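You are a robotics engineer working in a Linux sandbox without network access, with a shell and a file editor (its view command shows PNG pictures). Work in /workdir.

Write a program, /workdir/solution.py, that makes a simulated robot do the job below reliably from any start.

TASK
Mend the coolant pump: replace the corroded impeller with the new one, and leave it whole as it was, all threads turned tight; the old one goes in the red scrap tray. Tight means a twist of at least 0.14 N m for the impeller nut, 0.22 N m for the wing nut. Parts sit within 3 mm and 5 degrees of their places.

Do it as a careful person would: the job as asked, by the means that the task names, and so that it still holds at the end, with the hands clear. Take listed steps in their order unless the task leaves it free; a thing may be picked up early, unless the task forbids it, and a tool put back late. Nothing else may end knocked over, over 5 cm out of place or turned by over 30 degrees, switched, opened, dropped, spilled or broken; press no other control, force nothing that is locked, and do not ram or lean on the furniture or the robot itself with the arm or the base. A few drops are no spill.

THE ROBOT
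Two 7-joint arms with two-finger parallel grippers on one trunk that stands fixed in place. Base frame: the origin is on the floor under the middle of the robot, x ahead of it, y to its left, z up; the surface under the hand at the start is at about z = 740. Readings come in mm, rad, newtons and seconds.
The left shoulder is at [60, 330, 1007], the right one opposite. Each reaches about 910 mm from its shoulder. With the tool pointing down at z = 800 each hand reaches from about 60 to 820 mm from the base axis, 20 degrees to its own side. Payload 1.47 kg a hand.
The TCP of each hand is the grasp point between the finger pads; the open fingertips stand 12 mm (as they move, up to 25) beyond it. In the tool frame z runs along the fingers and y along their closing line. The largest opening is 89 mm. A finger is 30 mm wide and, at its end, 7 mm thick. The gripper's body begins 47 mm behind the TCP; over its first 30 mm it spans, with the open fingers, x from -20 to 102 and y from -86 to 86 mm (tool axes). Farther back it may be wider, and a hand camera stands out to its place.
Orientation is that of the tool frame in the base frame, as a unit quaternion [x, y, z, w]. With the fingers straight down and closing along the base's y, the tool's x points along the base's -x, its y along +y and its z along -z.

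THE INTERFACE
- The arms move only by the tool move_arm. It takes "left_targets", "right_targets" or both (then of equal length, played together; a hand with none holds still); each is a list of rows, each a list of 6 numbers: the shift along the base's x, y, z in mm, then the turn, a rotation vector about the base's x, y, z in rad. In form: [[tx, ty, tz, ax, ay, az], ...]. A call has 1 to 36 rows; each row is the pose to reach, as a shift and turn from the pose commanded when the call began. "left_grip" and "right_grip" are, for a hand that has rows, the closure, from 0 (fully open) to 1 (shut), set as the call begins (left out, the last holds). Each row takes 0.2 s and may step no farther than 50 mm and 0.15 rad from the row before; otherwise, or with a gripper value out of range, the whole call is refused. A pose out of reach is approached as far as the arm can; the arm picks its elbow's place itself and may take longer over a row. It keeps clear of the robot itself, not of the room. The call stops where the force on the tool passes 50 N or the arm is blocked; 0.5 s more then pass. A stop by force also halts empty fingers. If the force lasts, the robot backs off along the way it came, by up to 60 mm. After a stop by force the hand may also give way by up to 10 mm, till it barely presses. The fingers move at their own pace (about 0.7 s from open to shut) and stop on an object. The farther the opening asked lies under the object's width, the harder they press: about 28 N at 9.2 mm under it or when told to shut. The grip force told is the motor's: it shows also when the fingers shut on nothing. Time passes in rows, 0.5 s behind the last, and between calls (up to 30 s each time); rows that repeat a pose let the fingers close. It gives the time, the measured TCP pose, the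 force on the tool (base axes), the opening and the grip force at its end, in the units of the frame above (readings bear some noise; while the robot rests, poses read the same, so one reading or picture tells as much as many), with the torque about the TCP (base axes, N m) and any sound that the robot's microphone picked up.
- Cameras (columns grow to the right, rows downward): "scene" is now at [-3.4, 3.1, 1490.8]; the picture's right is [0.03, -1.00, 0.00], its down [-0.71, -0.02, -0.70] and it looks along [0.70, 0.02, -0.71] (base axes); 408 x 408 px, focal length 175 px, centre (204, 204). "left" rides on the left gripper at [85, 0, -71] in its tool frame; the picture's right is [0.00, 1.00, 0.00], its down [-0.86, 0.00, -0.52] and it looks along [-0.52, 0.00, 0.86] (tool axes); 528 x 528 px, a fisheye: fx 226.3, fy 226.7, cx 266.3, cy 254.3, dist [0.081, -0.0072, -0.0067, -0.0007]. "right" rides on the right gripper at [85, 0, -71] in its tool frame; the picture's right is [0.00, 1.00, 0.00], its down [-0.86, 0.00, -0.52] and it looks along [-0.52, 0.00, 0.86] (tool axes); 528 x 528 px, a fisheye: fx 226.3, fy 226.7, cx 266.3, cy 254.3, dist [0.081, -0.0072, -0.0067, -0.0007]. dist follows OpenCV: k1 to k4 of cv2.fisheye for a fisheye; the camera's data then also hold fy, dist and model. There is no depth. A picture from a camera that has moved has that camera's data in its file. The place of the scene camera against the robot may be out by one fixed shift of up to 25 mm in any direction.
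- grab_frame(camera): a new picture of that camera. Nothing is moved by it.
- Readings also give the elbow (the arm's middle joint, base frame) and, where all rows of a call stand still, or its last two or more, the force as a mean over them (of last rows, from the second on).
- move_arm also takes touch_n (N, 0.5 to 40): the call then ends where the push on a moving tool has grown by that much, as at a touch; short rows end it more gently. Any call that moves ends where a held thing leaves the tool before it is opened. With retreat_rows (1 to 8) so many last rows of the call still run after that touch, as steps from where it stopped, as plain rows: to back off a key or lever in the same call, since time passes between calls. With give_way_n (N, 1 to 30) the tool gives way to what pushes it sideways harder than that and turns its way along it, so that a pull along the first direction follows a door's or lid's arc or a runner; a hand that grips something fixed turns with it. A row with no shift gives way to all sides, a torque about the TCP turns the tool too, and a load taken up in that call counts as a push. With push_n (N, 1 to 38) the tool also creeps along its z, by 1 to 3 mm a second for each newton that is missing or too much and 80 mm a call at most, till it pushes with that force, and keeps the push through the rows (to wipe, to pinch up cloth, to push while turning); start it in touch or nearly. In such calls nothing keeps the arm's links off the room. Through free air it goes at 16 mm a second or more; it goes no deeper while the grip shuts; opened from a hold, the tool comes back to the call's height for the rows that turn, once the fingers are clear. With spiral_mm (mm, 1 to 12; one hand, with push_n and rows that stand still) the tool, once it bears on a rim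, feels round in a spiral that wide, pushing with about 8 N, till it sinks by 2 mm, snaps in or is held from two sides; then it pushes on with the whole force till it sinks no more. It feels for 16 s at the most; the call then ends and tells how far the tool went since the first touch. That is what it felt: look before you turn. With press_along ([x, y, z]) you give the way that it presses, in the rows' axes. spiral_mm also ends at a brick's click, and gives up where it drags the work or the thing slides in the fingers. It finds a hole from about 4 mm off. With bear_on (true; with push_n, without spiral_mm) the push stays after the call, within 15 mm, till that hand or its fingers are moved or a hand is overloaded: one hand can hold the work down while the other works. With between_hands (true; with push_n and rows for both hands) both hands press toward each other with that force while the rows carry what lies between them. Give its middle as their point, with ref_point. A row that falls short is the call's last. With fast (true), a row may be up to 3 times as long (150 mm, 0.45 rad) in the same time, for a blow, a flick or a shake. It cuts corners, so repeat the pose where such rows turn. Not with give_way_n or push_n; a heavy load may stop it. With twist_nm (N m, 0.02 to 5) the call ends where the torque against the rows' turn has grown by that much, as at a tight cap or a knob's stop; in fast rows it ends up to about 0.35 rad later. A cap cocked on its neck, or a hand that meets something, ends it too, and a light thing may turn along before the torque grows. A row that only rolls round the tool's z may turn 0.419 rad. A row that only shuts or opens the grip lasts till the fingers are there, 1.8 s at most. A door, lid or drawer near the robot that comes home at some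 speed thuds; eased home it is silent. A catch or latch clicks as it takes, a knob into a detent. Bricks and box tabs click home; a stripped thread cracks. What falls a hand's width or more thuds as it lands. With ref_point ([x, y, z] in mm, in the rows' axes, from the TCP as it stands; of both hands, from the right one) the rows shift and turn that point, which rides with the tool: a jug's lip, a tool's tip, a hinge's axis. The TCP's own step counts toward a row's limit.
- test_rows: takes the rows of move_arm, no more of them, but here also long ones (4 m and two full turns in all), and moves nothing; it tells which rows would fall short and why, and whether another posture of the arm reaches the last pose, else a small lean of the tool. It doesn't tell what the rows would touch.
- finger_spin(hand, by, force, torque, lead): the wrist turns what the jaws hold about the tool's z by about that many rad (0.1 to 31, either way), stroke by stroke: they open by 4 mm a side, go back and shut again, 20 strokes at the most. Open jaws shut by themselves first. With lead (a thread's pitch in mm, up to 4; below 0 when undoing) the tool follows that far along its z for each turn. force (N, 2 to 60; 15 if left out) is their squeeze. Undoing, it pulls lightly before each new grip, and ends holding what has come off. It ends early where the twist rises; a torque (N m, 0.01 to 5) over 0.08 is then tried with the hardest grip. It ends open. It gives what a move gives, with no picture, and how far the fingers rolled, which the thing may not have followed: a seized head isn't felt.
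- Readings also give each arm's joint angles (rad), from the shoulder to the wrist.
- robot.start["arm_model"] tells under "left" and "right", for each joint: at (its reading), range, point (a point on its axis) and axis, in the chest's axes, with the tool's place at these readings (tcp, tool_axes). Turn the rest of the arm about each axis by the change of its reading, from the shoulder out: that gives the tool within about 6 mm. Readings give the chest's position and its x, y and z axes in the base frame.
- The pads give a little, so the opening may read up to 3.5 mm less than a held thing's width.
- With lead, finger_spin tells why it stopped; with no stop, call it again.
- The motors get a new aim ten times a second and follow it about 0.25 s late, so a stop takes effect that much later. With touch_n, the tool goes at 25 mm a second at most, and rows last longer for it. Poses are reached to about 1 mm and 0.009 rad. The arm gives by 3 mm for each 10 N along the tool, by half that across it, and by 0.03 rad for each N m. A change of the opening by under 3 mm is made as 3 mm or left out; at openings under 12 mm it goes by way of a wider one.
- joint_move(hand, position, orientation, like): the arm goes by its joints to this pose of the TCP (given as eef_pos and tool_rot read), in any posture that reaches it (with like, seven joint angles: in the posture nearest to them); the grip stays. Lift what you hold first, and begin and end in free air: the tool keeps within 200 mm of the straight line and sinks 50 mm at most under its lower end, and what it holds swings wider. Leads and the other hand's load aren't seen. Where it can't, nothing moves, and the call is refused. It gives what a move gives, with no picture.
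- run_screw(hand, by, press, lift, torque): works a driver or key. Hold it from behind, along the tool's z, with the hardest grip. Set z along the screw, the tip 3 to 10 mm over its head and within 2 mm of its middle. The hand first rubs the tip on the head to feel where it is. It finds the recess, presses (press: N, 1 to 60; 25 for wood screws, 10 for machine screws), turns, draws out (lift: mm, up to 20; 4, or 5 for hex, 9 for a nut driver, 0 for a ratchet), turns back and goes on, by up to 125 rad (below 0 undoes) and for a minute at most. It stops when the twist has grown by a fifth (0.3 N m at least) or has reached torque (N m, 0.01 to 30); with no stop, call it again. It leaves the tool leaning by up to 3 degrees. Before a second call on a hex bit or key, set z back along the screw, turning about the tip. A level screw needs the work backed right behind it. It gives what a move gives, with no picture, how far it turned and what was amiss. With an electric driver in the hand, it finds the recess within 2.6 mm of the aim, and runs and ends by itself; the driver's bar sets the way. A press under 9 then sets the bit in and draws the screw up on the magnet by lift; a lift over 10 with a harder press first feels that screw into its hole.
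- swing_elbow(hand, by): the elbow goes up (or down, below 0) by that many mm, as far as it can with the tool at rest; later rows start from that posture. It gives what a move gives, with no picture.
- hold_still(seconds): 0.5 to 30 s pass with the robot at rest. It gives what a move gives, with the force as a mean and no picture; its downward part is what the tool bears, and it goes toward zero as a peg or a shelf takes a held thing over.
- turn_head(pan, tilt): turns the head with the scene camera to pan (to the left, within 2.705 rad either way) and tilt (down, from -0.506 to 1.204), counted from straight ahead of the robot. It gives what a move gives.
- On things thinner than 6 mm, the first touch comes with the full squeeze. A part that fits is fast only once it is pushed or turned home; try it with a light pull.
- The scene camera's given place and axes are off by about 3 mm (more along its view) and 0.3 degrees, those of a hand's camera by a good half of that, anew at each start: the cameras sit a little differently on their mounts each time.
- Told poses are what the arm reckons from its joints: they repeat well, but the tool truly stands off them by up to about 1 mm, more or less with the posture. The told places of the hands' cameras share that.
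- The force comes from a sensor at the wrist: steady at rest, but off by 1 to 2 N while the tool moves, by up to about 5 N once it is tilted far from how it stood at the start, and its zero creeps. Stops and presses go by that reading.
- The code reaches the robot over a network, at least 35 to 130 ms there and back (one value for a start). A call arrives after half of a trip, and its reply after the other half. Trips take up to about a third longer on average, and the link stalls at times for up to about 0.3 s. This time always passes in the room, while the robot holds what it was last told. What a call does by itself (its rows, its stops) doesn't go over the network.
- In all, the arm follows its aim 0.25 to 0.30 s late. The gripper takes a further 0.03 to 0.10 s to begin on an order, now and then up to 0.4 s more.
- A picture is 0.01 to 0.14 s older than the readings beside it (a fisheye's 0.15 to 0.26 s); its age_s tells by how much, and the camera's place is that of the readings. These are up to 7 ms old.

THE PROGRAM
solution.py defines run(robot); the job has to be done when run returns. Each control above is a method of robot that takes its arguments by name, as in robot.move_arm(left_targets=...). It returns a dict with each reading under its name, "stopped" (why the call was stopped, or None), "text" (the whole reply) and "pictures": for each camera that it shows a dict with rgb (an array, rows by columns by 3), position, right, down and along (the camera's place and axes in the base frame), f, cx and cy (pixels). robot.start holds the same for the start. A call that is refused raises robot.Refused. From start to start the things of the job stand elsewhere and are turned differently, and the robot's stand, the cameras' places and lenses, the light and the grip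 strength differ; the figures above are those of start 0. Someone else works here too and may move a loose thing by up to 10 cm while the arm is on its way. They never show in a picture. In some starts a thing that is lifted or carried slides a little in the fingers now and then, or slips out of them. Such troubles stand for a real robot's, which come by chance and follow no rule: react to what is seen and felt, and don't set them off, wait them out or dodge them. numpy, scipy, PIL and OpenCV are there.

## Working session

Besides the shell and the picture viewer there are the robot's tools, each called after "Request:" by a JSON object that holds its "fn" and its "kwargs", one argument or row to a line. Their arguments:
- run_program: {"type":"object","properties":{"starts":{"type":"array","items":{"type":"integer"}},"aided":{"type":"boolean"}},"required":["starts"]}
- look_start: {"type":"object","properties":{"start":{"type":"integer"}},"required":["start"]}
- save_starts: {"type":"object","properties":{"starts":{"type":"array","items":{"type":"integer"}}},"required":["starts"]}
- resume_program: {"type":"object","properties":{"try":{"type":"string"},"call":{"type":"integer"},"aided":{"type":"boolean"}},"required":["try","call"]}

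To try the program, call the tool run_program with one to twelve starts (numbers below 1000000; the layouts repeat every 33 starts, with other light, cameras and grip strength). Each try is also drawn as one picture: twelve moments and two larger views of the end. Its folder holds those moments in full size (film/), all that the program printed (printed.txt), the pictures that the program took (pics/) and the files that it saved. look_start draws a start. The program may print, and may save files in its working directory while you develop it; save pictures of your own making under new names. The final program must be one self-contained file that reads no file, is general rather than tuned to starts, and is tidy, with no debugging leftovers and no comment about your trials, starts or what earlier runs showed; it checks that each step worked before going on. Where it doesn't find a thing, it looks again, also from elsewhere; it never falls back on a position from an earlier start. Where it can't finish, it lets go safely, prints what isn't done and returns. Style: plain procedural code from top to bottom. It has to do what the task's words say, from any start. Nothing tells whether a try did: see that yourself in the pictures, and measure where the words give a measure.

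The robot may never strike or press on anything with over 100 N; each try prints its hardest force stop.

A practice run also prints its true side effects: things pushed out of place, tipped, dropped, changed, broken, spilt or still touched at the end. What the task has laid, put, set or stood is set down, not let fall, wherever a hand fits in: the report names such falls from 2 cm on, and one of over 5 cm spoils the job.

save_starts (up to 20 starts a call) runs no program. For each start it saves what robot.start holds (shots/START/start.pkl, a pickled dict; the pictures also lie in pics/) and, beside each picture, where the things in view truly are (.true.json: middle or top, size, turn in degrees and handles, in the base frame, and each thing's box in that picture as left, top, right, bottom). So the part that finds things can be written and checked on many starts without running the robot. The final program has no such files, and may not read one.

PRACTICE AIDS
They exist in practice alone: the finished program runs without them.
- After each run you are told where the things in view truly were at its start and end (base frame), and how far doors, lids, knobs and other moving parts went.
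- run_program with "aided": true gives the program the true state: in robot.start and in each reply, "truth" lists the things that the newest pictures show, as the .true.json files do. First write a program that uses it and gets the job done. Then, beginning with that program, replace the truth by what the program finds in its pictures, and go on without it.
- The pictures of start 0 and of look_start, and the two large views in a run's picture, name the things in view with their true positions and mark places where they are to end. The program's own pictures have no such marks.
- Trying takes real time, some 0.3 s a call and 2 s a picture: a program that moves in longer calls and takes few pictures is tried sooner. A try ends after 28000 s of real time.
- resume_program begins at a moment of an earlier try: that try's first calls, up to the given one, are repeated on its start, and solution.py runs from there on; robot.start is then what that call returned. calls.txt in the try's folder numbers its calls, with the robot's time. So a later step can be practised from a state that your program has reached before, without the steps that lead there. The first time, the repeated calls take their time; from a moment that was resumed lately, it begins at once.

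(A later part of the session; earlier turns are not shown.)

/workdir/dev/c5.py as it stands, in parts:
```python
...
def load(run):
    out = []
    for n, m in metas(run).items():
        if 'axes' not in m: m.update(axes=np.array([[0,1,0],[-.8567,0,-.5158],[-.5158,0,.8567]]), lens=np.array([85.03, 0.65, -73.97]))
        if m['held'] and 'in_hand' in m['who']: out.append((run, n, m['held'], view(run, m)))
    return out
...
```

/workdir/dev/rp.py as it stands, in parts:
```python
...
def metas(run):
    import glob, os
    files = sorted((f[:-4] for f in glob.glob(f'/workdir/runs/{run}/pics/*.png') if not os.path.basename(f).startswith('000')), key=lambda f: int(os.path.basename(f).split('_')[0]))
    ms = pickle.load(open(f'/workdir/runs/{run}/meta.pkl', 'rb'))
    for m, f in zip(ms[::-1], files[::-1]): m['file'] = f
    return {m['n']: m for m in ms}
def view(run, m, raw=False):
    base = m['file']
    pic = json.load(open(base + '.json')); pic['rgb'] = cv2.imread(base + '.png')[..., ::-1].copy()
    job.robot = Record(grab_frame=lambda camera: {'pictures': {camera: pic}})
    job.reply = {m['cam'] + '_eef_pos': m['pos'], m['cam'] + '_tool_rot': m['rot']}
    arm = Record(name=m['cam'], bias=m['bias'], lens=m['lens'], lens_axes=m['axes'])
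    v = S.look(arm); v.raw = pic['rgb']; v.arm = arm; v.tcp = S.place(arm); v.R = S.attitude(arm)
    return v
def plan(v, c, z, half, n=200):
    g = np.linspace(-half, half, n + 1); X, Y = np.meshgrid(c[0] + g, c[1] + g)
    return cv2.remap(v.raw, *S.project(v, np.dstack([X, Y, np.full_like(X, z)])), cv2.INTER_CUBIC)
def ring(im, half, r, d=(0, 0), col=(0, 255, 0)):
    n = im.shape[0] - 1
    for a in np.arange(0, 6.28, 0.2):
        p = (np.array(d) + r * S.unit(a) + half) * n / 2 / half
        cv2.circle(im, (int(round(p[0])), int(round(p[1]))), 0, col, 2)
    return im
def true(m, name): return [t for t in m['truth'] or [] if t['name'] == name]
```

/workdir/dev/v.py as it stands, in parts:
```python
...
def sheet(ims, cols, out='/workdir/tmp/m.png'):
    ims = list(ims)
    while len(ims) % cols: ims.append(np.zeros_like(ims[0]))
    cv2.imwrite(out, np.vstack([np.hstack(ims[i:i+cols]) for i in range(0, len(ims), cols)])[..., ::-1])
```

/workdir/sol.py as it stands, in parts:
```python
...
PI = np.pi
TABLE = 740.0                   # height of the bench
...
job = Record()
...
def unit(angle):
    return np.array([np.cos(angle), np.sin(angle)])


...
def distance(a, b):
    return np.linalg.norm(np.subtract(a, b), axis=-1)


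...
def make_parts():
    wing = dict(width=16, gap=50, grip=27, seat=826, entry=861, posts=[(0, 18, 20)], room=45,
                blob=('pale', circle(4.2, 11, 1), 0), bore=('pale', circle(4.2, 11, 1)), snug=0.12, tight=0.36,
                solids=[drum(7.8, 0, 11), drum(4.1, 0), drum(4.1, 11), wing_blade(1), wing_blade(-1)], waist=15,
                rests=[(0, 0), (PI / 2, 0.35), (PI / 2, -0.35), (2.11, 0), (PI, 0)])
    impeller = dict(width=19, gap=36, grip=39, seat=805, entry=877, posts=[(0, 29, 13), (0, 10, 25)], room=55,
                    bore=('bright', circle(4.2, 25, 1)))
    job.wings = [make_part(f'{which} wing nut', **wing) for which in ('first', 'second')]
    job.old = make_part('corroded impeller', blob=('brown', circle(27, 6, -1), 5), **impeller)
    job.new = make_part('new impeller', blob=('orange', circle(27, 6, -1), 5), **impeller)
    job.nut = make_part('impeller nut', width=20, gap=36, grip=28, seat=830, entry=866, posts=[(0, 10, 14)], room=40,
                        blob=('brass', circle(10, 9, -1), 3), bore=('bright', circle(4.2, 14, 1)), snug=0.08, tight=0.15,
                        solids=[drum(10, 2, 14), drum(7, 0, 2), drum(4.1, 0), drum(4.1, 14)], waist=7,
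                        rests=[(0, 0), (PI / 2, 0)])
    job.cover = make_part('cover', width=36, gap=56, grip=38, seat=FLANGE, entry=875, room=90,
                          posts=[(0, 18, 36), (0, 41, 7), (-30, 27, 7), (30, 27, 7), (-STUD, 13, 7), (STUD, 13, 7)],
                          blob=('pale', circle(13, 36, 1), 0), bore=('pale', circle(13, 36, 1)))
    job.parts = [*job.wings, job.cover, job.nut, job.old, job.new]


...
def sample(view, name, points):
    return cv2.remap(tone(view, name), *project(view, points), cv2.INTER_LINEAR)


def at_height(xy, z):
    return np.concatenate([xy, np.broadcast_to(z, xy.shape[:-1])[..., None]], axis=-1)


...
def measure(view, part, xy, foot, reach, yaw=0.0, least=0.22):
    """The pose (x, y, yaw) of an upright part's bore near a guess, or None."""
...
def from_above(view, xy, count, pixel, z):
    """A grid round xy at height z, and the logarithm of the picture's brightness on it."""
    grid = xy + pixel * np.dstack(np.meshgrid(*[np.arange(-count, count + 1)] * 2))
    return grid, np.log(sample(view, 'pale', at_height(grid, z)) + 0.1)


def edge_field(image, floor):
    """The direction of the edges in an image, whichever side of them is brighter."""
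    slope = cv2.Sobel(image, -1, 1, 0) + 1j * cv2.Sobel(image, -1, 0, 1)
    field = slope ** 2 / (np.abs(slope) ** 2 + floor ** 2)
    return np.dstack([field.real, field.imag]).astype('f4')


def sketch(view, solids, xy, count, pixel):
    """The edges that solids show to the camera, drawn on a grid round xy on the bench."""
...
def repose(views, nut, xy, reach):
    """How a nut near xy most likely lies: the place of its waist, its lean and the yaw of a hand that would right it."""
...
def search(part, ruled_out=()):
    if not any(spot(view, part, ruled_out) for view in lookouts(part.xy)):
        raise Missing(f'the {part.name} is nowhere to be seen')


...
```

```bash
cd /workdir && for r in 275 276 278; do echo "## $r"; grep -v "<< match\|<< measure" runs/031_start$r/log.txt | tail -75 | grep -v "test_rows ok" | grep "repose\|spot\|short\|pic\|>>\|test_rows" | cut -c1-230; done
```

```text
## 275
>> grasp (left second_wing_nut 5.0 0.0)
  << free_spot(left left) = ((524.98 209.49) 2.89) 
>> recover (left second_wing_nut)
>> find (second_wing_nut)
>> search (second_wing_nut ())
#443 pic left
  << repose(second_wing_nut) = rec views 1 score 0.47 at (596.4 197.1) lean 180 yaw 1.40 
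  << spot(second_wing_nut) = True (596.4 197.1) 
#448 pic left
#454 pic left
#455 test_rows left hand would fall short: row 5, 6, 7, 8 (row 5: joint 6, 7 at its end (1 is at the shoulder); short by 2.0 mm and 0.401 rad; another posture of the arm reaches the last pose)
#459 pic left
  << repose(second_wing_nut) = rec views 3 score 0.56 at (595.7 197.1) lean 180 yaw 1.40 
>> turn_over (second_wing_nut rec)
#460 test_rows left hand would fall short: row 4, 5, 6 (row 4: joint 6, 7 at its end (1 is at the shoulder); short by 1.0 mm and 0.332 rad; another posture of the arm reaches the last pose)
>> search (second_wing_nut ())
#464 pic left
  << repose(second_wing_nut) = rec views 1 score 0.69 at (596.1 197.1) lean 180 yaw 1.40 
  << repose(second_wing_nut) = rec views 1 score 0.19 at (585.4 123.8) lean 0 yaw 1.57 
  << spot(second_wing_nut) = True (596.1 197.1) 
#466 pic left
#471 pic left
#472 test_rows left hand would fall short: row 5, 6, 7, 8 (row 5: joint 6, 7 at its end (1 is at the shoulder); short by 2.0 mm and 0.401 rad; another posture of the arm reaches the last pose)
#476 pic left
  << repose(second_wing_nut) = rec views 3 score 0.61 at (595.4 197.1) lean 180 yaw 1.40 
>> turn_over (second_wing_nut rec)
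## 276
#431 pic right
#435 pic right
  << repose(second_wing_nut) = rec views 4 score 0.24 at (371.2 -94.1) lean 0 yaw 2.44 T(452 -53 750) y-150.0 t0 T(369 -97 750) y51.0 t0 cpu1.3
>> search (second_wing_nut ((371.2 -94.1)))
#439 pic right
  << spot(second_wing_nut) = False (371.2 -94.1) T(452 -53 750) y-150.0 t0 T(369 -97 750) y51.0 t0
#443 pic right
  << spot(second_wing_nut) = False (371.2 -94.1) T(452 -53 750) y-150.0 t0 T(369 -97 750) y51.0 t0
#447 pic right
  << spot(second_wing_nut) = False (371.2 -94.1) T(452 -53 750) y-150.0 t0 T(369 -97 750) y51.0 t0
#451 pic right
  << spot(second_wing_nut) = False (371.2 -94.1) T(452 -53 750) y-150.0 t0 T(369 -97 750) y51.0 t0
#455 pic right
  << spot(second_wing_nut) = False (371.2 -94.1) T(452 -53 750) y-150.0 t0 T(369 -97 750) y51.0 t0
#459 pic right
  << spot(second_wing_nut) = False (371.2 -94.1) T(452 -53 750) y-150.0 t0 T(369 -97 750) y51.0 t0
#463 pic right
  << spot(second_wing_nut) = False (371.2 -94.1) T(452 -53 750) y-150.0 t0 T(369 -97 750) y51.0 t0
#470 pic left
  << repose(second_wing_nut) = rec views 1 score 0.38 at (540.0 104.8) lean 0 yaw 2.44 
  << repose(second_wing_nut) = rec views 1 score 0.43 at (629.7 104.8) lean 0 yaw 2.62 
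  << spot(second_wing_nut) = True (629.7 104.8) T(452 -53 750) y-150.0 t0 T(369 -97 750) y51.0 t0
#474 pic left
#480 pic left
#484 pic left
#488 pic left
  << repose(second_wing_nut) = rec views 4 score 0.35 at (625.5 99.9) lean 121 yaw 0.87 T(452 -53 750) y-150.0 t0 T(369 -97 750) y51.0 t0 cpu1.3
>> turn_over (second_wing_nut rec)
## 278
  << repose(second_wing_nut) = rec views 4 score 0.20 at (546.4 51.6) lean 121 yaw 3.84 T(411 14 750) y-120.0 t0 T(522 -161 748) y-2.0 t90 cpu1.2
>> search (second_wing_nut ((521.3 -156.4) (538.7 46.0)))
#566 pic right
  << repose(second_wing_nut) = rec views 1 score 0.23 at (350.9 172.9) lean 121 yaw 0.17 
  << spot(second_wing_nut) = False (538.7 46.0) T(411 14 750) y-120.0 t0 T(522 -161 748) y-2.0 t90
#571 pic left
  << repose(second_wing_nut) = rec views 1 score 0.25 at (362.3 180.6) lean 0 yaw 1.22 
  << spot(second_wing_nut) = False (538.7 46.0) T(411 14 750) y-120.0 t0 T(522 -161 748) y-2.0 t90
#575 pic left
  << repose(second_wing_nut) = rec views 1 score 0.16 at (598.2 37.8) lean 0 yaw 1.57 
  << spot(second_wing_nut) = False (538.7 46.0) T(411 14 750) y-120.0 t0 T(522 -161 748) y-2.0 t90
#579 pic left
  << repose(second_wing_nut) = rec views 1 score 0.25 at (345.5 170.0) lean 121 yaw 2.09 
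  << spot(second_wing_nut) = False (538.7 46.0) T(411 14 750) y-120.0 t0 T(522 -161 748) y-2.0 t90
#583 pic left
  << spot(second_wing_nut) = False (538.7 46.0) T(411 14 750) y-120.0 t0 T(522 -161 748) y-2.0 t90
#588 pic right
  << repose(second_wing_nut) = rec views 1 score 0.20 at (548.2 -160.0) lean 90 yaw 2.09 
  << repose(second_wing_nut) = rec views 1 score 0.24 at (577.6 -227.1) lean 0 yaw 2.62 
  << spot(second_wing_nut) = False (538.7 46.0) T(411 14 750) y-120.0 t0 T(522 -161 748) y-2.0 t90
#592 pic right
  << repose(second_wing_nut) = rec views 1 score 0.17 at (547.9 -156.6) lean 90 yaw 2.09 
  << spot(second_wing_nut) = False (538.7 46.0) T(411 14 750) y-120.0 t0 T(522 -161 748) y-2.0 t90
#597 pic left
  << repose(second_wing_nut) = rec views 1 score 0.46 at (539.1 154.4) lean 0 yaw 2.09 
  << repose(second_wing_nut) = rec views 1 score 0.19 at (602.7 158.9) lean 0 yaw 1.22 
  << spot(second_wing_nut) = True (539.1 154.4) T(411 14 750) y-120.0 t0 T(522 -161 748) y-2.0 t90
#601 pic left
#606 pic left
#610 pic left
#614 pic left
  << repose(second_wing_nut) = rec views 4 score 0.30 at (539.8 155.8) lean 180 yaw 2.62 T(411 14 750) y-120.0 t0 T(522 -161 748) y-2.0 t90 cpu1.2
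>> turn_over (second_wing_nut rec)
```

```bash
cd /workdir && cat dev/t6.py | head -50; cat dev/v.py; grep -n "pic \|views [234]" runs/031_start276/log.txt | sed -n '/#4[0-3][0-9] /,/#439/p' | cut -c1-150; grep -n "pic \|views [234]" runs/031_start278/log.txt | sed -n '/#5[0-6][0-9] /,/#566/p' | cut -c1-150
```

```text
from rp import *
from sol import *
import glob, os, time
make_parts()
def drum(r, *hs): return np.array([[*r * unit(a), z] for a in np.arange(16) * PI / 8 for z in hs])
WING = [(6, 1.5), (15, 8), (18, 15), (16, 20), (11, 20), (6, 10)]
SHAPES = dict(wing=([drum(7.8, 0, 11), drum(4.1, 0), drum(4.1, 11)] + [np.array([(x, s * r, h) for r, h in WING for x in (-2.25, 2.25)]) for s in (-1, 1)], 15,
                    [(0, 0), (PI / 2, 0.35), (PI / 2, -0.35), (2.11, 0), (PI, 0)]),
              nut=([drum(10, 2, 14), drum(7, 0, 2), drum(4.1, 0), drum(4.1, 14)], 7, [(0, 0), (PI / 2, 0), (PI, 0)]))
def edge_field(image, floor):
    slope = cv2.Sobel(image, -1, 1, 0) + 1j * cv2.Sobel(image, -1, 0, 1)
    field = slope ** 2 / (np.abs(slope) ** 2 + floor ** 2)
    return np.dstack([field.real, field.imag]).astype('f4')
PX = 0.7
def lie(views, kind, xy, floor=0.25, reach=20):
    pieces, waist, rests = SHAPES[kind]
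    n = int(reach / PX); m = 40
    grid = xy + PX * np.dstack(np.meshgrid(*[np.arange(-n - m, n + m + 1)] * 2))
    fields = [edge_field(np.log(sample(v, 'pale', at_height(grid, TABLE)) + 0.1), floor) for v in views]
    res = []
    for lean, roll in rests:
        best = (-1,)
        for yaw in np.arange(36) * PI / 18:
            turn = Rotation.from_euler('ZYZ', [yaw, -lean, roll])
            solids = [turn.apply(p - [0, 0, waist]) for p in pieces]
            shift = np.r_[xy, TABLE - min(s[:, 2].min() for s in solids)]
            total = 0
            for v, field in zip(views, fields):
                mask = np.zeros((2 * m + 1, 2 * m + 1), 'u1')
                for k, solid in enumerate(sorted(solids, key=lambda s: -distance(s.mean(0) + shift, v.position))):
                    rays = solid + shift - v.position
                    flat = (v.position + rays * (TABLE - v.position[2]) / rays[:, 2:])[:, :2]
                    cv2.fillConvexPoly(mask, cv2.convexHull((16 * ((flat - xy) / PX + m)).astype('i4')), (255, 90, 170, 250, 130)[k], cv2.LINE_AA, 4)
                outline = edge_field(cv2.GaussianBlur(mask / np.float32(255), (0, 0), 0.7), float(os.environ.get('TF', 1.0)))
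                total = total + cv2.matchTemplate(field, outline, cv2.TM_CCORR) / np.linalg.norm(outline, axis=2).sum()
            _, score, _, at = cv2.minMaxLoc(total / len(views))
            best = max(best, (score, lean, yaw, tuple(xy + PX * (np.array(at) - n)), roll))
        res.append(best)
    return sorted(res, reverse=True)
def groups():
    for d in sorted(glob.glob('/workdir/runs/030_*')):
        run = os.path.basename(d); ms = metas(run); G = {}
        for m in ms.values():
            if m.get('tag', ('',))[0] == 'close': G.setdefault(m['tag'], []).append(m)
        for tag, g in G.items():
            key = 'wing nut' if 'wing' in tag[1] else tag[1]
            ts = [t for m in g for t in true(m, key) if distance(t['centre'][:2], tag[3]) < 4]
            if ts: yield run, tag, g, ts[0]
if __name__ == '__main__':
    rng = np.random.default_rng(0)
import numpy as np, cv2, pickle
def load(path):
    r = pickle.load(open(path + '.pkl', 'rb'))
    cam = list(r['pictures'])[0]
    pic = dict(r['pictures'][cam]); pic['cam'] = cam
    for k in ('position', 'right', 'down', 'along'): pic[k] = np.array(pic[k], float)
    return r, pic
def project(pic, pts):
    d = pts - pic['position']
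    x, y, z = d @ pic['right'], d @ pic['down'], d @ pic['along']
    r = np.hypot(x, y) + 1e-9
    a = np.arctan2(r, z)
    s = a * np.polyval([*pic['dist'][::-1], 1], a * a) / r
    return pic['cx'] + pic['f'] * s * x, pic['cy'] + pic['fy'] * s * y
def plan(pic, c, z, half, res):
    g = np.arange(-round(half / res), round(half / res) + 1) * res
    X, Y = np.meshgrid(c[0] + g, c[1] + g)
    u, v = project(pic, np.dstack([X, Y, np.full_like(X, z)]))
    return cv2.remap(pic['rgb'], u.astype('f4'), v.astype('f4'), cv2.INTER_CUBIC)
def tr(r, name, near=None):
    c = [t for t in r['truth'] if t['name'] == name]
    if near is not None: c.sort(key=lambda t: np.hypot(*(np.array(t['centre'][:2]) - near[:2])))
    return c[0] if c else None
def sheet(ims, cols, out='/workdir/tmp/m.png'):
    ims = list(ims)
    while len(ims) % cols: ims.append(np.zeros_like(ims[0]))
    cv2.imwrite(out, np.vstack([np.hstack(ims[i:i+cols]) for i in range(0, len(ims), cols)])[..., ::-1])
569:#420 pic right
574:#422 pic right
579:#427 pic right
583:#431 pic right
587:#435 pic right
588:  << repose(second_wing_nut) = rec views 4 score 0.24 at (371.2 -94.1) lean 0 yaw 2.44 T(452 -53 750) y-150.0 t0 T(369 -97 750) y51.0 t0 cpu1.3
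593:#439 pic right
688:#504 pic left
718:#523 pic left
728:#528 pic right
733:#533 pic right
737:#537 pic right
741:#541 pic right
742:  << repose(second_wing_nut) = rec views 4 score 0.25 at (522.7 -164.1) lean 90 yaw 1.57 T(411 14 750) y-120.0 t0 T(522 -161 748) y-2.0 t90 cpu1.2
747:#545 pic right
758:#549 pic right
763:#554 pic right
767:#558 pic right
771:#562 pic right
772:  << repose(second_wing_nut) = rec views 4 score 0.20 at (546.4 51.6) lean 121 yaw 3.84 T(411 14 750) y-120.0 t0 T(522 -161 748) y-2.0 t90 cpu1.2
777:#566 pic right
```

```bash
cd /workdir/dev && cat > t8.py <<'E'
from rp import *
S.make_parts()
ims=[]
for run,ns,xy in (('031_start276',(422,427,431,435),(369,-97)),('031_start278',(528,533,537,541),(522,-161)),('031_start276',(474,480,484,488),(626,100)),('031_start278',(601,606,610,614),(540,156))):
    ms=metas(run); vs=[view(run,ms[n]) for n in ns]
    for v in vs:
        ims.append(plan(v,xy,745,50,260))
        r=S.repose([v],job.wings[0],np.array(xy,float),10); print(run,v.tcp,'%.2f'%r.score,r.xy,np.degrees(r.lean))
sheet(ims,4)
E
python3 t8.py
```

```text
031_start276 [285.8 -93.9 900.1] 0.49 [371.1 -94.2] 180.0
031_start276 [371.2 -94.3 899.4] 0.55 [366.2 -94.2] 0.0
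031_start276 [371.  -94.2 900. ] 0.57 [371.8 -99.8] 0.0
031_start276 [371.2 -94.1 900.2] 0.55 [371.8 -94.2] 0.0
031_start278 [ 436.3 -156.   900.3] 0.46 [ 523.4 -163.8] 90.0
031_start278 [ 521.6 -156.1  900.2] 0.48 [ 519.2 -164.5] 90.0
031_start278 [ 521.8 -155.9  900.1] 0.46 [ 523.4 -166.6] 90.0
031_start278 [ 521.7 -155.9  900.4] 0.28 [ 524.1 -163.8] 90.0
031_start276 [544.2 104.7 900.5] 0.40 [630.2 104.9] 180.0
031_start276 [630.6 105.1 900.2] 0.43 [629.5 103.5] 180.0
031_start276 [630.4 104.5 900.2] 0.43 [626.   99.3] 120.8940947726037
031_start276 [630.5 104.9 900.4] 0.40 [624.6 100.7] 120.8940947726037
031_start278 [453.8 154.5 900. ] 0.49 [540. 156.] 180.0
031_start278 [538.8 154.3 899.6] 0.42 [540.  153.2] 180.0
031_start278 [539.5 154.6 900.1] 0.38 [540.  160.2] 180.0
031_start278 [539.2 154.1 899.8] 0.30 [535.1 160.9] 90.0
```

View /workdir/tmp/m.png

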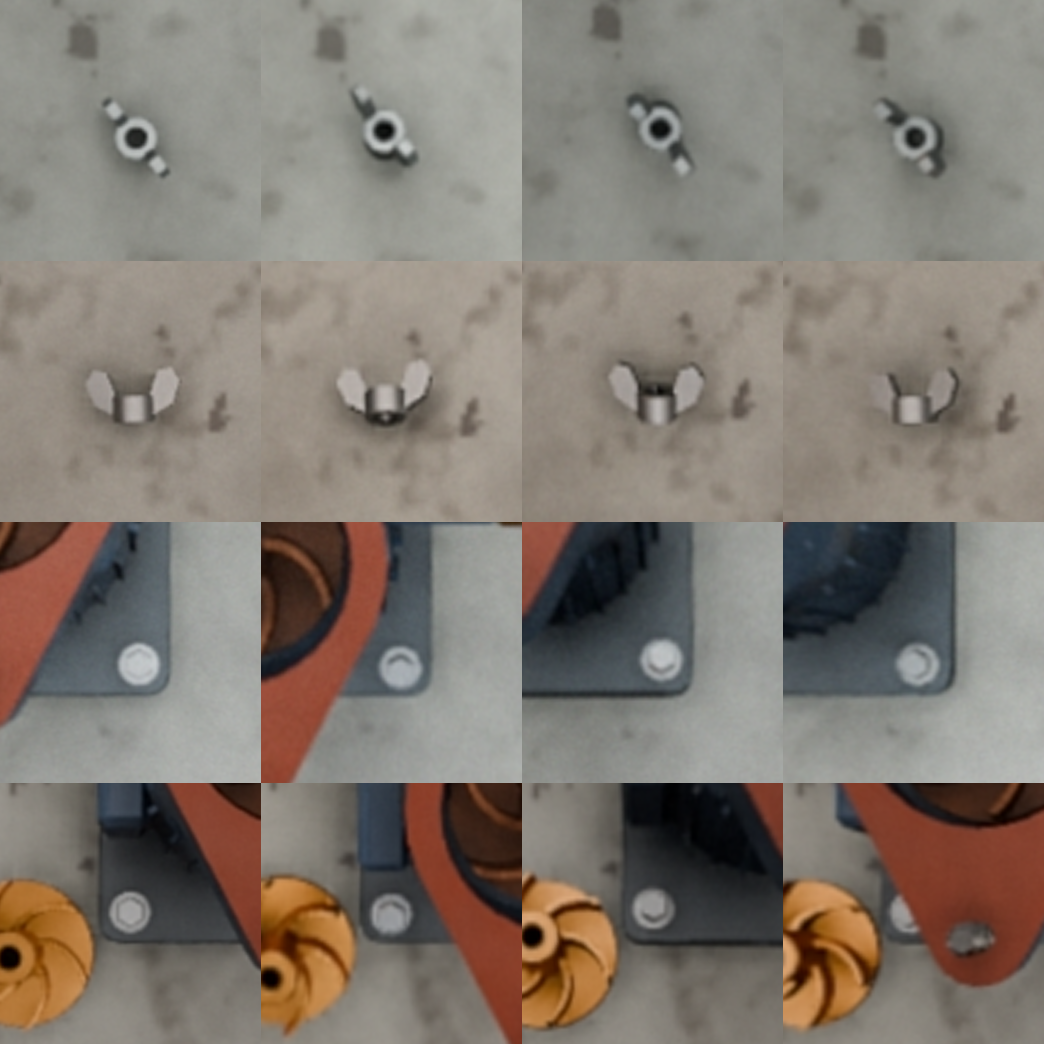

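```bash
cd /workdir/dev && cat > t9.py <<'E'
from rp import *
from sol import *
import glob, os, re
make_parts()
def repose2(views, nut, xy, reach, slacks):
    pixel, size, count = 0.7, 45, int(reach / 0.7)
    fields = [edge_field(from_above(view, xy, size + count, pixel, TABLE)[1], 0.25) for view in views]
    res = {s: {} for s in slacks}
    for lean, roll in nut.rests:
        for yaw in np.arange(36 if lean else 18) * PI / 18:
            turn = Rotation.from_euler('ZYZ', [yaw, -lean, roll])
            solids = [turn.apply(solid - [0, 0, nut.waist]) for solid in nut.solids]
            solids = [solid + [*xy, TABLE - np.vstack(solids)[:, 2].min()] for solid in solids]
            maps = [cv2.matchTemplate(field, sketch(view, solids, xy, size, pixel), cv2.TM_CCORR) for view, field in zip(views, fields)]
            for s in slacks:
                k = cv2.getStructuringElement(cv2.MORPH_ELLIPSE, (s, s))
                scores = np.mean([0.9 * cv2.dilate(m, k) + 0.1 * m for m in maps], axis=0)
                _, score, _, at = cv2.minMaxLoc(scores)
                key = int(round(np.degrees(lean)))
                if score > res[s].get(key, (-1,))[0]: res[s][key] = (score, xy + pixel * (np.array(at) - count), yaw)
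    return res
def groups():
    for d in sorted(glob.glob('/workdir/runs/031_*')):
        run = os.path.basename(d); ms = metas(run); pics = []
        for l in open(d + '/log.txt'):
            if ' pic ' in l: pics.append(int(l.split()[0][1:]))
            m = re.search(r'repose\((\w+)\) = rec views ([234]) score \S+ at \((\S+) (\S+)\)', l)
            if m:
                g = [ms[n] for n in pics[-int(m[2]):]]; xy = np.array([float(m[3]), float(m[4])])
                key = 'wing nut' if 'wing' in m[1] else 'impeller nut'
                ts = [t for x in g for t in true(x, key) if distance(t['centre'][:2], xy) < 12]
                yield run, key, g, xy, ts[0] if ts else None
if __name__ == '__main__':
    seen = set()
    for run, key, g, xy, t in groups():
        sig = (run, key, t and (t['tilt'], round(t['centre'][0] / 20), round(t['centre'][1] / 20)))
        if t and sig in seen: continue
        seen.add(sig)
        res = repose2([view(run, m) for m in g], job.nut if key != 'wing nut' else job.wings[0], xy, 12, (1, 7, 11))
        out = []
        for s, r in res.items():
            o = sorted(r.items(), key=lambda kv: -kv[1][0])
            out.append('%3d %.2f +%.2f d%.1f' % (o[0][0], o[0][1][0], o[0][1][0] - o[1][1][0], distance(o[0][1][1], t['centre'][:2]) if t else 0))
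        print(run[-3:], key[:4], '%4s' % (t['tilt'] if t else 'X'), ' | '.join(out), flush=True)
E
time python3 t9.py
```

```text
274 wing    0   0 0.46 +0.25 d0.4 |   0 0.48 +0.20 d0.4 |   0 0.48 +0.18 d0.4
274 impe   90  90 0.53 +0.16 d1.1 |  90 0.56 +0.15 d1.1 |  90 0.56 +0.15 d1.1
274 impe    0   0 0.38 +0.09 d2.6 |   0 0.47 +0.13 d2.4 |   0 0.53 +0.16 d1.3
275 wing    0   0 0.51 +0.21 d0.2 |   0 0.51 +0.17 d0.2 |   0 0.51 +0.16 d0.2
275 impe   90  90 0.63 +0.17 d0.3 |  90 0.65 +0.17 d0.3 |  90 0.65 +0.16 d0.3
275 impe    0   0 0.44 +0.08 d2.4 |   0 0.56 +0.15 d0.9 |   0 0.58 +0.15 d2.5
275 wing    0   0 0.52 +0.26 d0.6 |   0 0.52 +0.18 d0.6 |   0 0.52 +0.13 d0.6
275 wing    0   0 0.45 +0.19 d0.2 |   0 0.46 +0.13 d0.2 |   0 0.46 +0.10 d0.2
275 wing    X 180 0.56 +0.32 d0.0 | 180 0.60 +0.27 d0.0 | 180 0.60 +0.27 d0.0
275 wing    X 180 0.59 +0.35 d0.0 | 180 0.59 +0.25 d0.0 | 180 0.59 +0.25 d0.0
276 wing   90  90 0.32 +0.07 d4.9 |  90 0.33 +0.04 d4.9 |  90 0.33 +0.04 d4.9
276 wing    0   0 0.47 +0.22 d0.6 |   0 0.48 +0.16 d0.6 |   0 0.48 +0.12 d0.6
276 impe    0   0 0.53 +0.19 d1.1 |   0 0.53 +0.17 d1.1 |   0 0.53 +0.17 d1.1
276 wing   90  90 0.43 +0.11 d5.2 |  90 0.46 +0.10 d5.2 |  90 0.46 +0.10 d5.2
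276 wing    0   0 0.24 +0.04 d3.6 |   0 0.37 +0.09 d2.2 |   0 0.47 +0.18 d1.1
276 wing    X 121 0.36 +0.06 d0.0 | 121 0.37 +0.03 d0.0 | 121 0.37 +0.03 d0.0
277 wing   90  90 0.42 +0.11 d5.5 |  90 0.43 +0.08 d5.5 |  90 0.43 +0.07 d5.5
277 wing    0   0 0.46 +0.20 d1.2 |   0 0.53 +0.19 d1.2 |   0 0.53 +0.17 d1.2
277 impe    0   0 0.61 +0.22 d1.7 |   0 0.63 +0.20 d1.7 |   0 0.63 +0.19 d1.7
277 wing  180 180 0.53 +0.33 d0.8 | 180 0.59 +0.29 d0.8 | 180 0.59 +0.24 d0.8
277 wing    X 180 0.54 +0.31 d0.0 | 180 0.56 +0.26 d0.0 | 180 0.56 +0.23 d0.0
277 wing   90  90 0.42 +0.14 d5.9 |  90 0.44 +0.10 d5.9 |  90 0.44 +0.09 d5.9
277 wing   90  90 0.39 +0.10 d4.9 |  90 0.43 +0.08 d4.9 |  90 0.43 +0.08 d4.9
277 wing   90  90 0.46 +0.11 d4.4 |  90 0.48 +0.12 d4.4 |  90 0.48 +0.12 d4.4
277 wing    0   0 0.39 +0.11 d0.9 |   0 0.45 +0.09 d0.3 |   0 0.45 +0.06 d0.9
277 wing    0   0 0.41 +0.18 d1.0 |   0 0.45 +0.16 d1.0 |   0 0.45 +0.12 d1.0
277 wing  121 121 0.46 +0.14 d2.5 | 121 0.49 +0.16 d2.5 | 121 0.49 +0.16 d2.5
277 wing  121 121 0.38 +0.12 d4.6 | 121 0.41 +0.13 d4.6 | 121 0.41 +0.13 d4.6
277 wing   90  90 0.35 +0.08 d5.4 |  90 0.39 +0.04 d5.4 |  90 0.39 +0.03 d5.4
277 wing   90  90 0.35 +0.06 d5.6 |  90 0.39 +0.06 d6.0 |  90 0.39 +0.06 d5.6
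277 wing    0   0 0.42 +0.20 d0.9 |   0 0.46 +0.17 d0.9 |   0 0.46 +0.16 d0.9
278 wing  180 180 0.51 +0.27 d1.5 | 180 0.53 +0.24 d1.5 | 180 0.53 +0.21 d1.5
278 wing  180 180 0.54 +0.31 d1.9 | 180 0.55 +0.25 d1.9 | 180 0.55 +0.22 d1.9
278 wing   90  90 0.47 +0.16 d5.6 |  90 0.49 +0.14 d5.6 |  90 0.49 +0.14 d5.6
278 wing   90  90 0.40 +0.10 d4.0 |  90 0.43 +0.06 d4.0 |  90 0.43 +0.06 d4.0
278 wing    0   0 0.52 +0.25 d1.8 |   0 0.53 +0.19 d1.8 |   0 0.53 +0.16 d1.8
278 impe   90  90 0.47 +0.06 d1.3 |  90 0.50 +0.04 d1.3 |  90 0.50 +0.04 d1.3
278 impe   90  90 0.56 +0.11 d0.8 |  90 0.59 +0.11 d0.8 |  90 0.59 +0.11 d0.8
278 impe    0   0 0.68 +0.25 d0.9 |   0 0.69 +0.23 d0.9 |   0 0.69 +0.23 d0.9
278 wing   90  90 0.25 +0.02 d3.2 |  90 0.39 +0.07 d3.9 |  90 0.41 +0.09 d3.2
278 wing    X 121 0.21 +0.01 d0.0 | 121 0.28 +0.00 d0.0 | 180 0.32 +0.03 d0.0
278 wing    X 180 0.30 +0.05 d0.0 | 180 0.35 +0.08 d0.0 | 180 0.37 +0.10 d0.0
279 wing    0   0 0.53 +0.31 d0.9 |   0 0.54 +0.24 d0.9 |   0 0.54 +0.20 d0.9
279 impe    0   0 0.60 +0.23 d1.9 |   0 0.61 +0.21 d1.9 |   0 0.61 +0.21 d1.9
279 wing   90  90 0.50 +0.22 d5.5 |  90 0.55 +0.15 d5.5 |  90 0.55 +0.15 d5.5
279 wing    0   0 0.40 +0.17 d1.3 |   0 0.41 +0.09 d1.3 |   0 0.41 +0.04 d1.3
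279 wing    0   0 0.51 +0.27 d1.3 |   0 0.52 +0.19 d1.3 |   0 0.52 +0.16 d1.3
279 wing   90  90 0.36 +0.09 d4.9 |  90 0.37 +0.07 d4.9 |  90 0.37 +0.07 d4.9
279 wing    0   0 0.46 +0.18 d0.9 |   0 0.47 +0.14 d0.9 |   0 0.47 +0.11 d0.9
280 impe  180   0 0.65 +0.24 d0.9 |   0 0.66 +0.20 d0.9 |   0 0.66 +0.20 d0.9
280 wing    0   0 0.51 +0.24 d0.3 |   0 0.52 +0.16 d0.3 |   0 0.52 +0.12 d0.3
280 impe    X  90 0.22 +0.08 d0.0 |  90 0.27 +0.08 d0.0 |  90 0.28 +0.09 d0.0
280 impe    X  90 0.21 +0.07 d0.0 |  90 0.27 +0.08 d0.0 |  90 0.29 +0.08 d0.0
280 impe    X  90 0.26 +0.09 d0.0 |  90 0.29 +0.09 d0.0 |  90 0.30 +0.07 d0.0
280 impe    X  90 0.31 +0.15 d0.0 |  90 0.33 +0.17 d0.0 |  90 0.33 +0.17 d0.0
281 wing    0   0 0.44 +0.16 d0.2 |   0 0.46 +0.11 d0.2 |   0 0.46 +0.07 d0.2
281 impe    0   0 0.65 +0.21 d0.6 |   0 0.69 +0.21 d0.6 |   0 0.69 +0.20 d0.6
281 wing    0   0 0.42 +0.15 d0.4 |   0 0.47 +0.12 d0.4 |   0 0.47 +0.06 d0.4
281 wing  121 121 0.41 +0.12 d4.0 | 121 0.43 +0.13 d4.0 | 121 0.43 +0.13 d4.0
281 wing   90  90 0.41 +0.07 d4.5 |  90 0.44 +0.07 d4.5 |  90 0.44 +0.07 d4.5
281 wing    0   0 0.42 +0.14 d0.5 |   0 0.47 +0.10 d0.5 |   0 0.47 +0.06 d0.5
real	1m3.419s
user	1m3.207s
sys	0m0.125s
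```

```bash
cd /workdir/dev && cat > t10.py <<'E'
from rp import *
from sol import *
import glob, os
make_parts()
ims=[]; rows=[]
for d in sorted(glob.glob('/workdir/runs/03[01]_*')):
    run=os.path.basename(d); ms=metas(run)
    for n,m in ms.items():
        for t in true(m,'impeller nut'):
            if t.get('tilt',0)>150 and distance(t['centre'][:2],m['pos'][:2])<100: rows.append((run,n,m,t)); print(run,n,m['who'][-2:],m['pos'],t['centre'],m['held'])
for run,n,m,t in rows[:12]:
    v=view(run,m); ims.append(plan(v,t['centre'][:2],t['centre'][2]+7,22,260))
sheet(ims,4)
E
python3 t10.py
```

```text
030_start270 354 ['lookouts', 'look'] [490.7, -210.7, 950.4] [573.0, -217.0, 747.0] None
030_start270 366 ['_tip', 'look'] [488.4, -217.4, 900.7] [573.0, -217.0, 747.0] None
030_start270 371 ['_tip', 'look'] [573.3, -217.1, 900.3] [573.0, -217.0, 747.0] None
030_start270 375 ['_tip', 'look'] [573.4, -217.4, 901.0] [573.0, -217.0, 747.0] None
030_start270 379 ['_tip', 'look'] [573.3, -217.4, 900.6] [573.0, -217.0, 747.0] None
030_start270 383 ['_tip', 'look'] [488.0, -217.1, 830.6] [573.0, -217.0, 747.0] None
030_start270 389 ['_tip', 'look'] [573.3, -216.9, 830.7] [573.0, -217.0, 747.0] None
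030_start270 394 ['_tip', 'look'] [572.8, -217.5, 830.6] [573.0, -217.0, 747.0] None
030_start270 400 ['_tip', 'look'] [573.7, -216.8, 830.8] [573.0, -217.0, 747.0] None
031_start280 203 ['views_round', 'look'] [430.0, -92.4, 899.8] [515.0, -92.0, 747.0] None
031_start280 209 ['views_round', 'look'] [514.7, -91.4, 899.7] [515.0, -92.0, 747.0] None
031_start280 213 ['views_round', 'look'] [515.0, -91.8, 900.5] [515.0, -92.0, 747.0] None
031_start280 217 ['views_round', 'look'] [514.8, -91.8, 900.3] [515.0, -92.0, 747.0] None
031_start280 222 ['fetch', 'look'] [445.1, -149.2, 812.0] [515.0, -92.0, 747.0] None
031_start280 263 ['lookouts', 'look'] [429.2, -92.8, 949.9] [515.0, -92.0, 747.0] None
031_start280 265 ['views_round', 'look'] [429.5, -91.8, 899.7] [515.0, -92.0, 747.0] None
031_start280 270 ['views_round', 'look'] [514.6, -91.9, 900.0] [515.0, -92.0, 747.0] None
031_start280 274 ['views_round', 'look'] [514.6, -92.3, 900.1] [515.0, -92.0, 747.0] None
031_start280 279 ['views_round', 'look'] [515.4, -91.7, 899.9] [515.0, -92.0, 747.0] None
031_start280 283 ['lookouts', 'look'] [430.5, -92.8, 949.7] [515.0, -92.0, 747.0] None
031_start280 299 ['lookouts', 'look'] [515.6, -0.6, 1079.7] [515.0, -92.0, 747.0] None
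031_start280 376 ['views_round', 'look'] [558.3, -21.8, 900.2] [515.0, -92.0, 747.0] None
```

View /workdir/tmp/m.png

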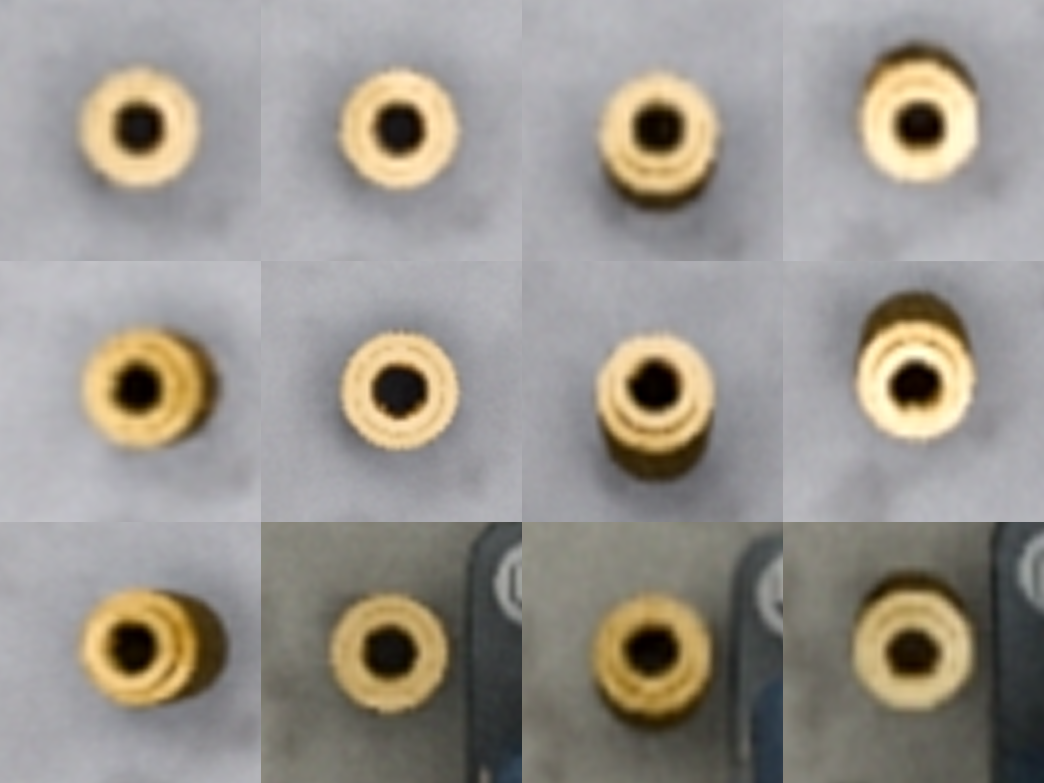

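```bash
cd /workdir/dev && cat > t11.py <<'E'
from rp import *
from sol import *
import glob, os
make_parts()
nut=job.nut
def profile(v,xy,foot):
    a=np.arctan2(*(v.position[:2]-xy)[::-1])+np.linspace(-0.8,0.8,17)
    r=np.arange(5,11.1,0.5)
    pts=xy+r[:,None,None]*unit(a).T[None]
    return sample(v,'bright',at_height(pts,foot+14)).mean(1)
for d in sorted(glob.glob('/workdir/runs/02[89]_*')+glob.glob('/workdir/runs/03[01]_*')):
    run=os.path.basename(d); ms=metas(run)
    for n,m in ms.items():
        for t in true(m,'impeller nut'):
            if distance(t['centre'][:2],m['pos'][:2])<6 and m['pos'][2]<835 and not m['held'] and t.get('tilt',0) in (0,180):
                v=view(run,m); p=measure(v,nut,np.array(t['centre'][:2]),740,7)
                if p is None: print(run,n,'none'); continue
                q=profile(v,p[:2],740); dip=(np.minimum(np.maximum.accumulate(q),np.maximum.accumulate(q[::-1])[::-1])-q).max()/q.max()
                print(run[-3:],n,int(m['pos'][2]),'%3d'%t.get('tilt',0),'dip %.2f'%dip,(q/q.max()*99).astype(int))
E
python3 t11.py | awk '{print}' | sort -k4,4n -k6,6n | tail -32
```

```text
236 285 813   0 dip 0.00 [83 94 97 97 97 98 99 98 93 81 63 46 37]
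237 290 812   0 dip 0.00 [81 94 98 98 98 98 99 98 94 83 64 46 35]
239 272 813   0 dip 0.00 [79 90 95 97 98 98 99 97 90 76 58 41 32]
241 293 814   0 dip 0.00 [80 91 96 98 98 98 99 96 89 77 60 45 35]
241 313 813   0 dip 0.00 [82 93 97 98 98 99 98 95 86 71 55 42 34]
243 286 812   0 dip 0.00 [80 91 97 98 98 99 98 96 89 75 56 38 26]
246 289 813   0 dip 0.00 [81 92 97 98 98 99 98 96 89 76 60 47 38]
247 296 812   0 dip 0.00 [80 91 97 98 98 98 99 97 92 80 64 48 36]
248 290 813   0 dip 0.00 [81 92 96 97 98 98 99 97 90 76 59 44 35]
249 284 812   0 dip 0.00 [83 91 96 98 98 99 98 95 88 75 60 45 34]
249 304 813   0 dip 0.00 [80 90 96 98 99 98 97 93 84 71 56 44 37]
252 285 812   0 dip 0.00 [81 90 95 97 98 99 98 95 88 75 60 45 36]
253 267 812   0 dip 0.00 [80 90 96 98 98 99 98 96 90 80 66 50 37]
262 316 812   0 dip 0.00 [77 91 97 98 98 98 98 99 95 82 61 43 32]
264 349 813   0 dip 0.00 [82 94 98 98 98 99 98 96 89 76 59 46 38]
265 369 813   0 dip 0.00 [85 94 98 98 98 99 98 95 87 73 57 43 36]
266 320 814   0 dip 0.00 [82 92 96 97 98 99 98 95 87 73 57 44 36]
268 312 813   0 dip 0.00 [83 93 97 98 98 99 98 95 89 76 61 45 36]
269 321 813   0 dip 0.00 [82 93 98 99 98 98 98 97 91 78 60 44 34]
270 336 812   0 dip 0.00 [82 93 97 98 98 99 98 96 90 78 62 47 37]
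271 335 813   0 dip 0.00 [85 94 97 98 98 98 99 97 89 74 56 43 36]
274 252 815   0 dip 0.00 [86 95 98 98 98 99 98 95 86 71 55 43 37]
275 243 813   0 dip 0.00 [83 93 96 98 98 99 98 95 87 74 58 43 34]
276 290 812   0 dip 0.00 [85 93 97 98 98 99 98 96 89 78 64 50 39]
277 289 814   0 dip 0.00 [82 93 97 98 98 99 98 95 86 71 54 40 33]
278 387 813   0 dip 0.00 [79 91 96 98 98 99 98 97 91 78 61 45 33]
279 247 814   0 dip 0.00 [88 96 98 98 98 98 99 96 87 70 52 40 35]
281 248 812   0 dip 0.00 [84 94 97 98 98 99 97 91 79 64 49 39 35]
223 261 813   0 dip 0.01 [83 95 99 98 97 97 98 98 93 80 60 40 29]
270 394 830 180 dip 0.07 [87 96 99 97 93 90 91 95 97 95 86 72 56]
270 389 830 180 dip 0.09 [79 92 99 96 89 83 83 88 92 91 84 70 54]
270 400 830 180 dip 0.09 [84 95 99 96 90 85 86 91 94 93 84 70 55]
```

```bash
cd /workdir && grep "calibrate(" runs/031_start27[68]/log.txt; cd dev; cat > t12.py <<'E'
from rp import *
from sol import *
ims=[]
for run,ns in (('031_start276',(470,474)),('031_start278',(597,601))):
    ms=metas(run); st=pickle.load(open(f'/workdir/runs/{run}/state5.pkl','rb')); p=st['pump']
    for n in ns:
        v=view(run,ms[n]); im=plan(v,p.xy,748,100,500)
        for s in (-1,1):
            for t in (-1,1): ring(im,100,14,np.array([46*s,46*t]))
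        ims.append(im)
sheet(ims,2)
E
python3 t12.py
```

```text
runs/031_start276/log.txt:  << calibrate(left) = None pump (585.45 50.30) -1.5702 lens (84.53 0.72 -70.80) bias (0.00 0.00 0.00)
runs/031_start278/log.txt:  << calibrate(left) = None pump (585.18 101.22) -1.5657 lens (83.87 -0.42 -72.41) bias (0.00 0.00 0.10)
```

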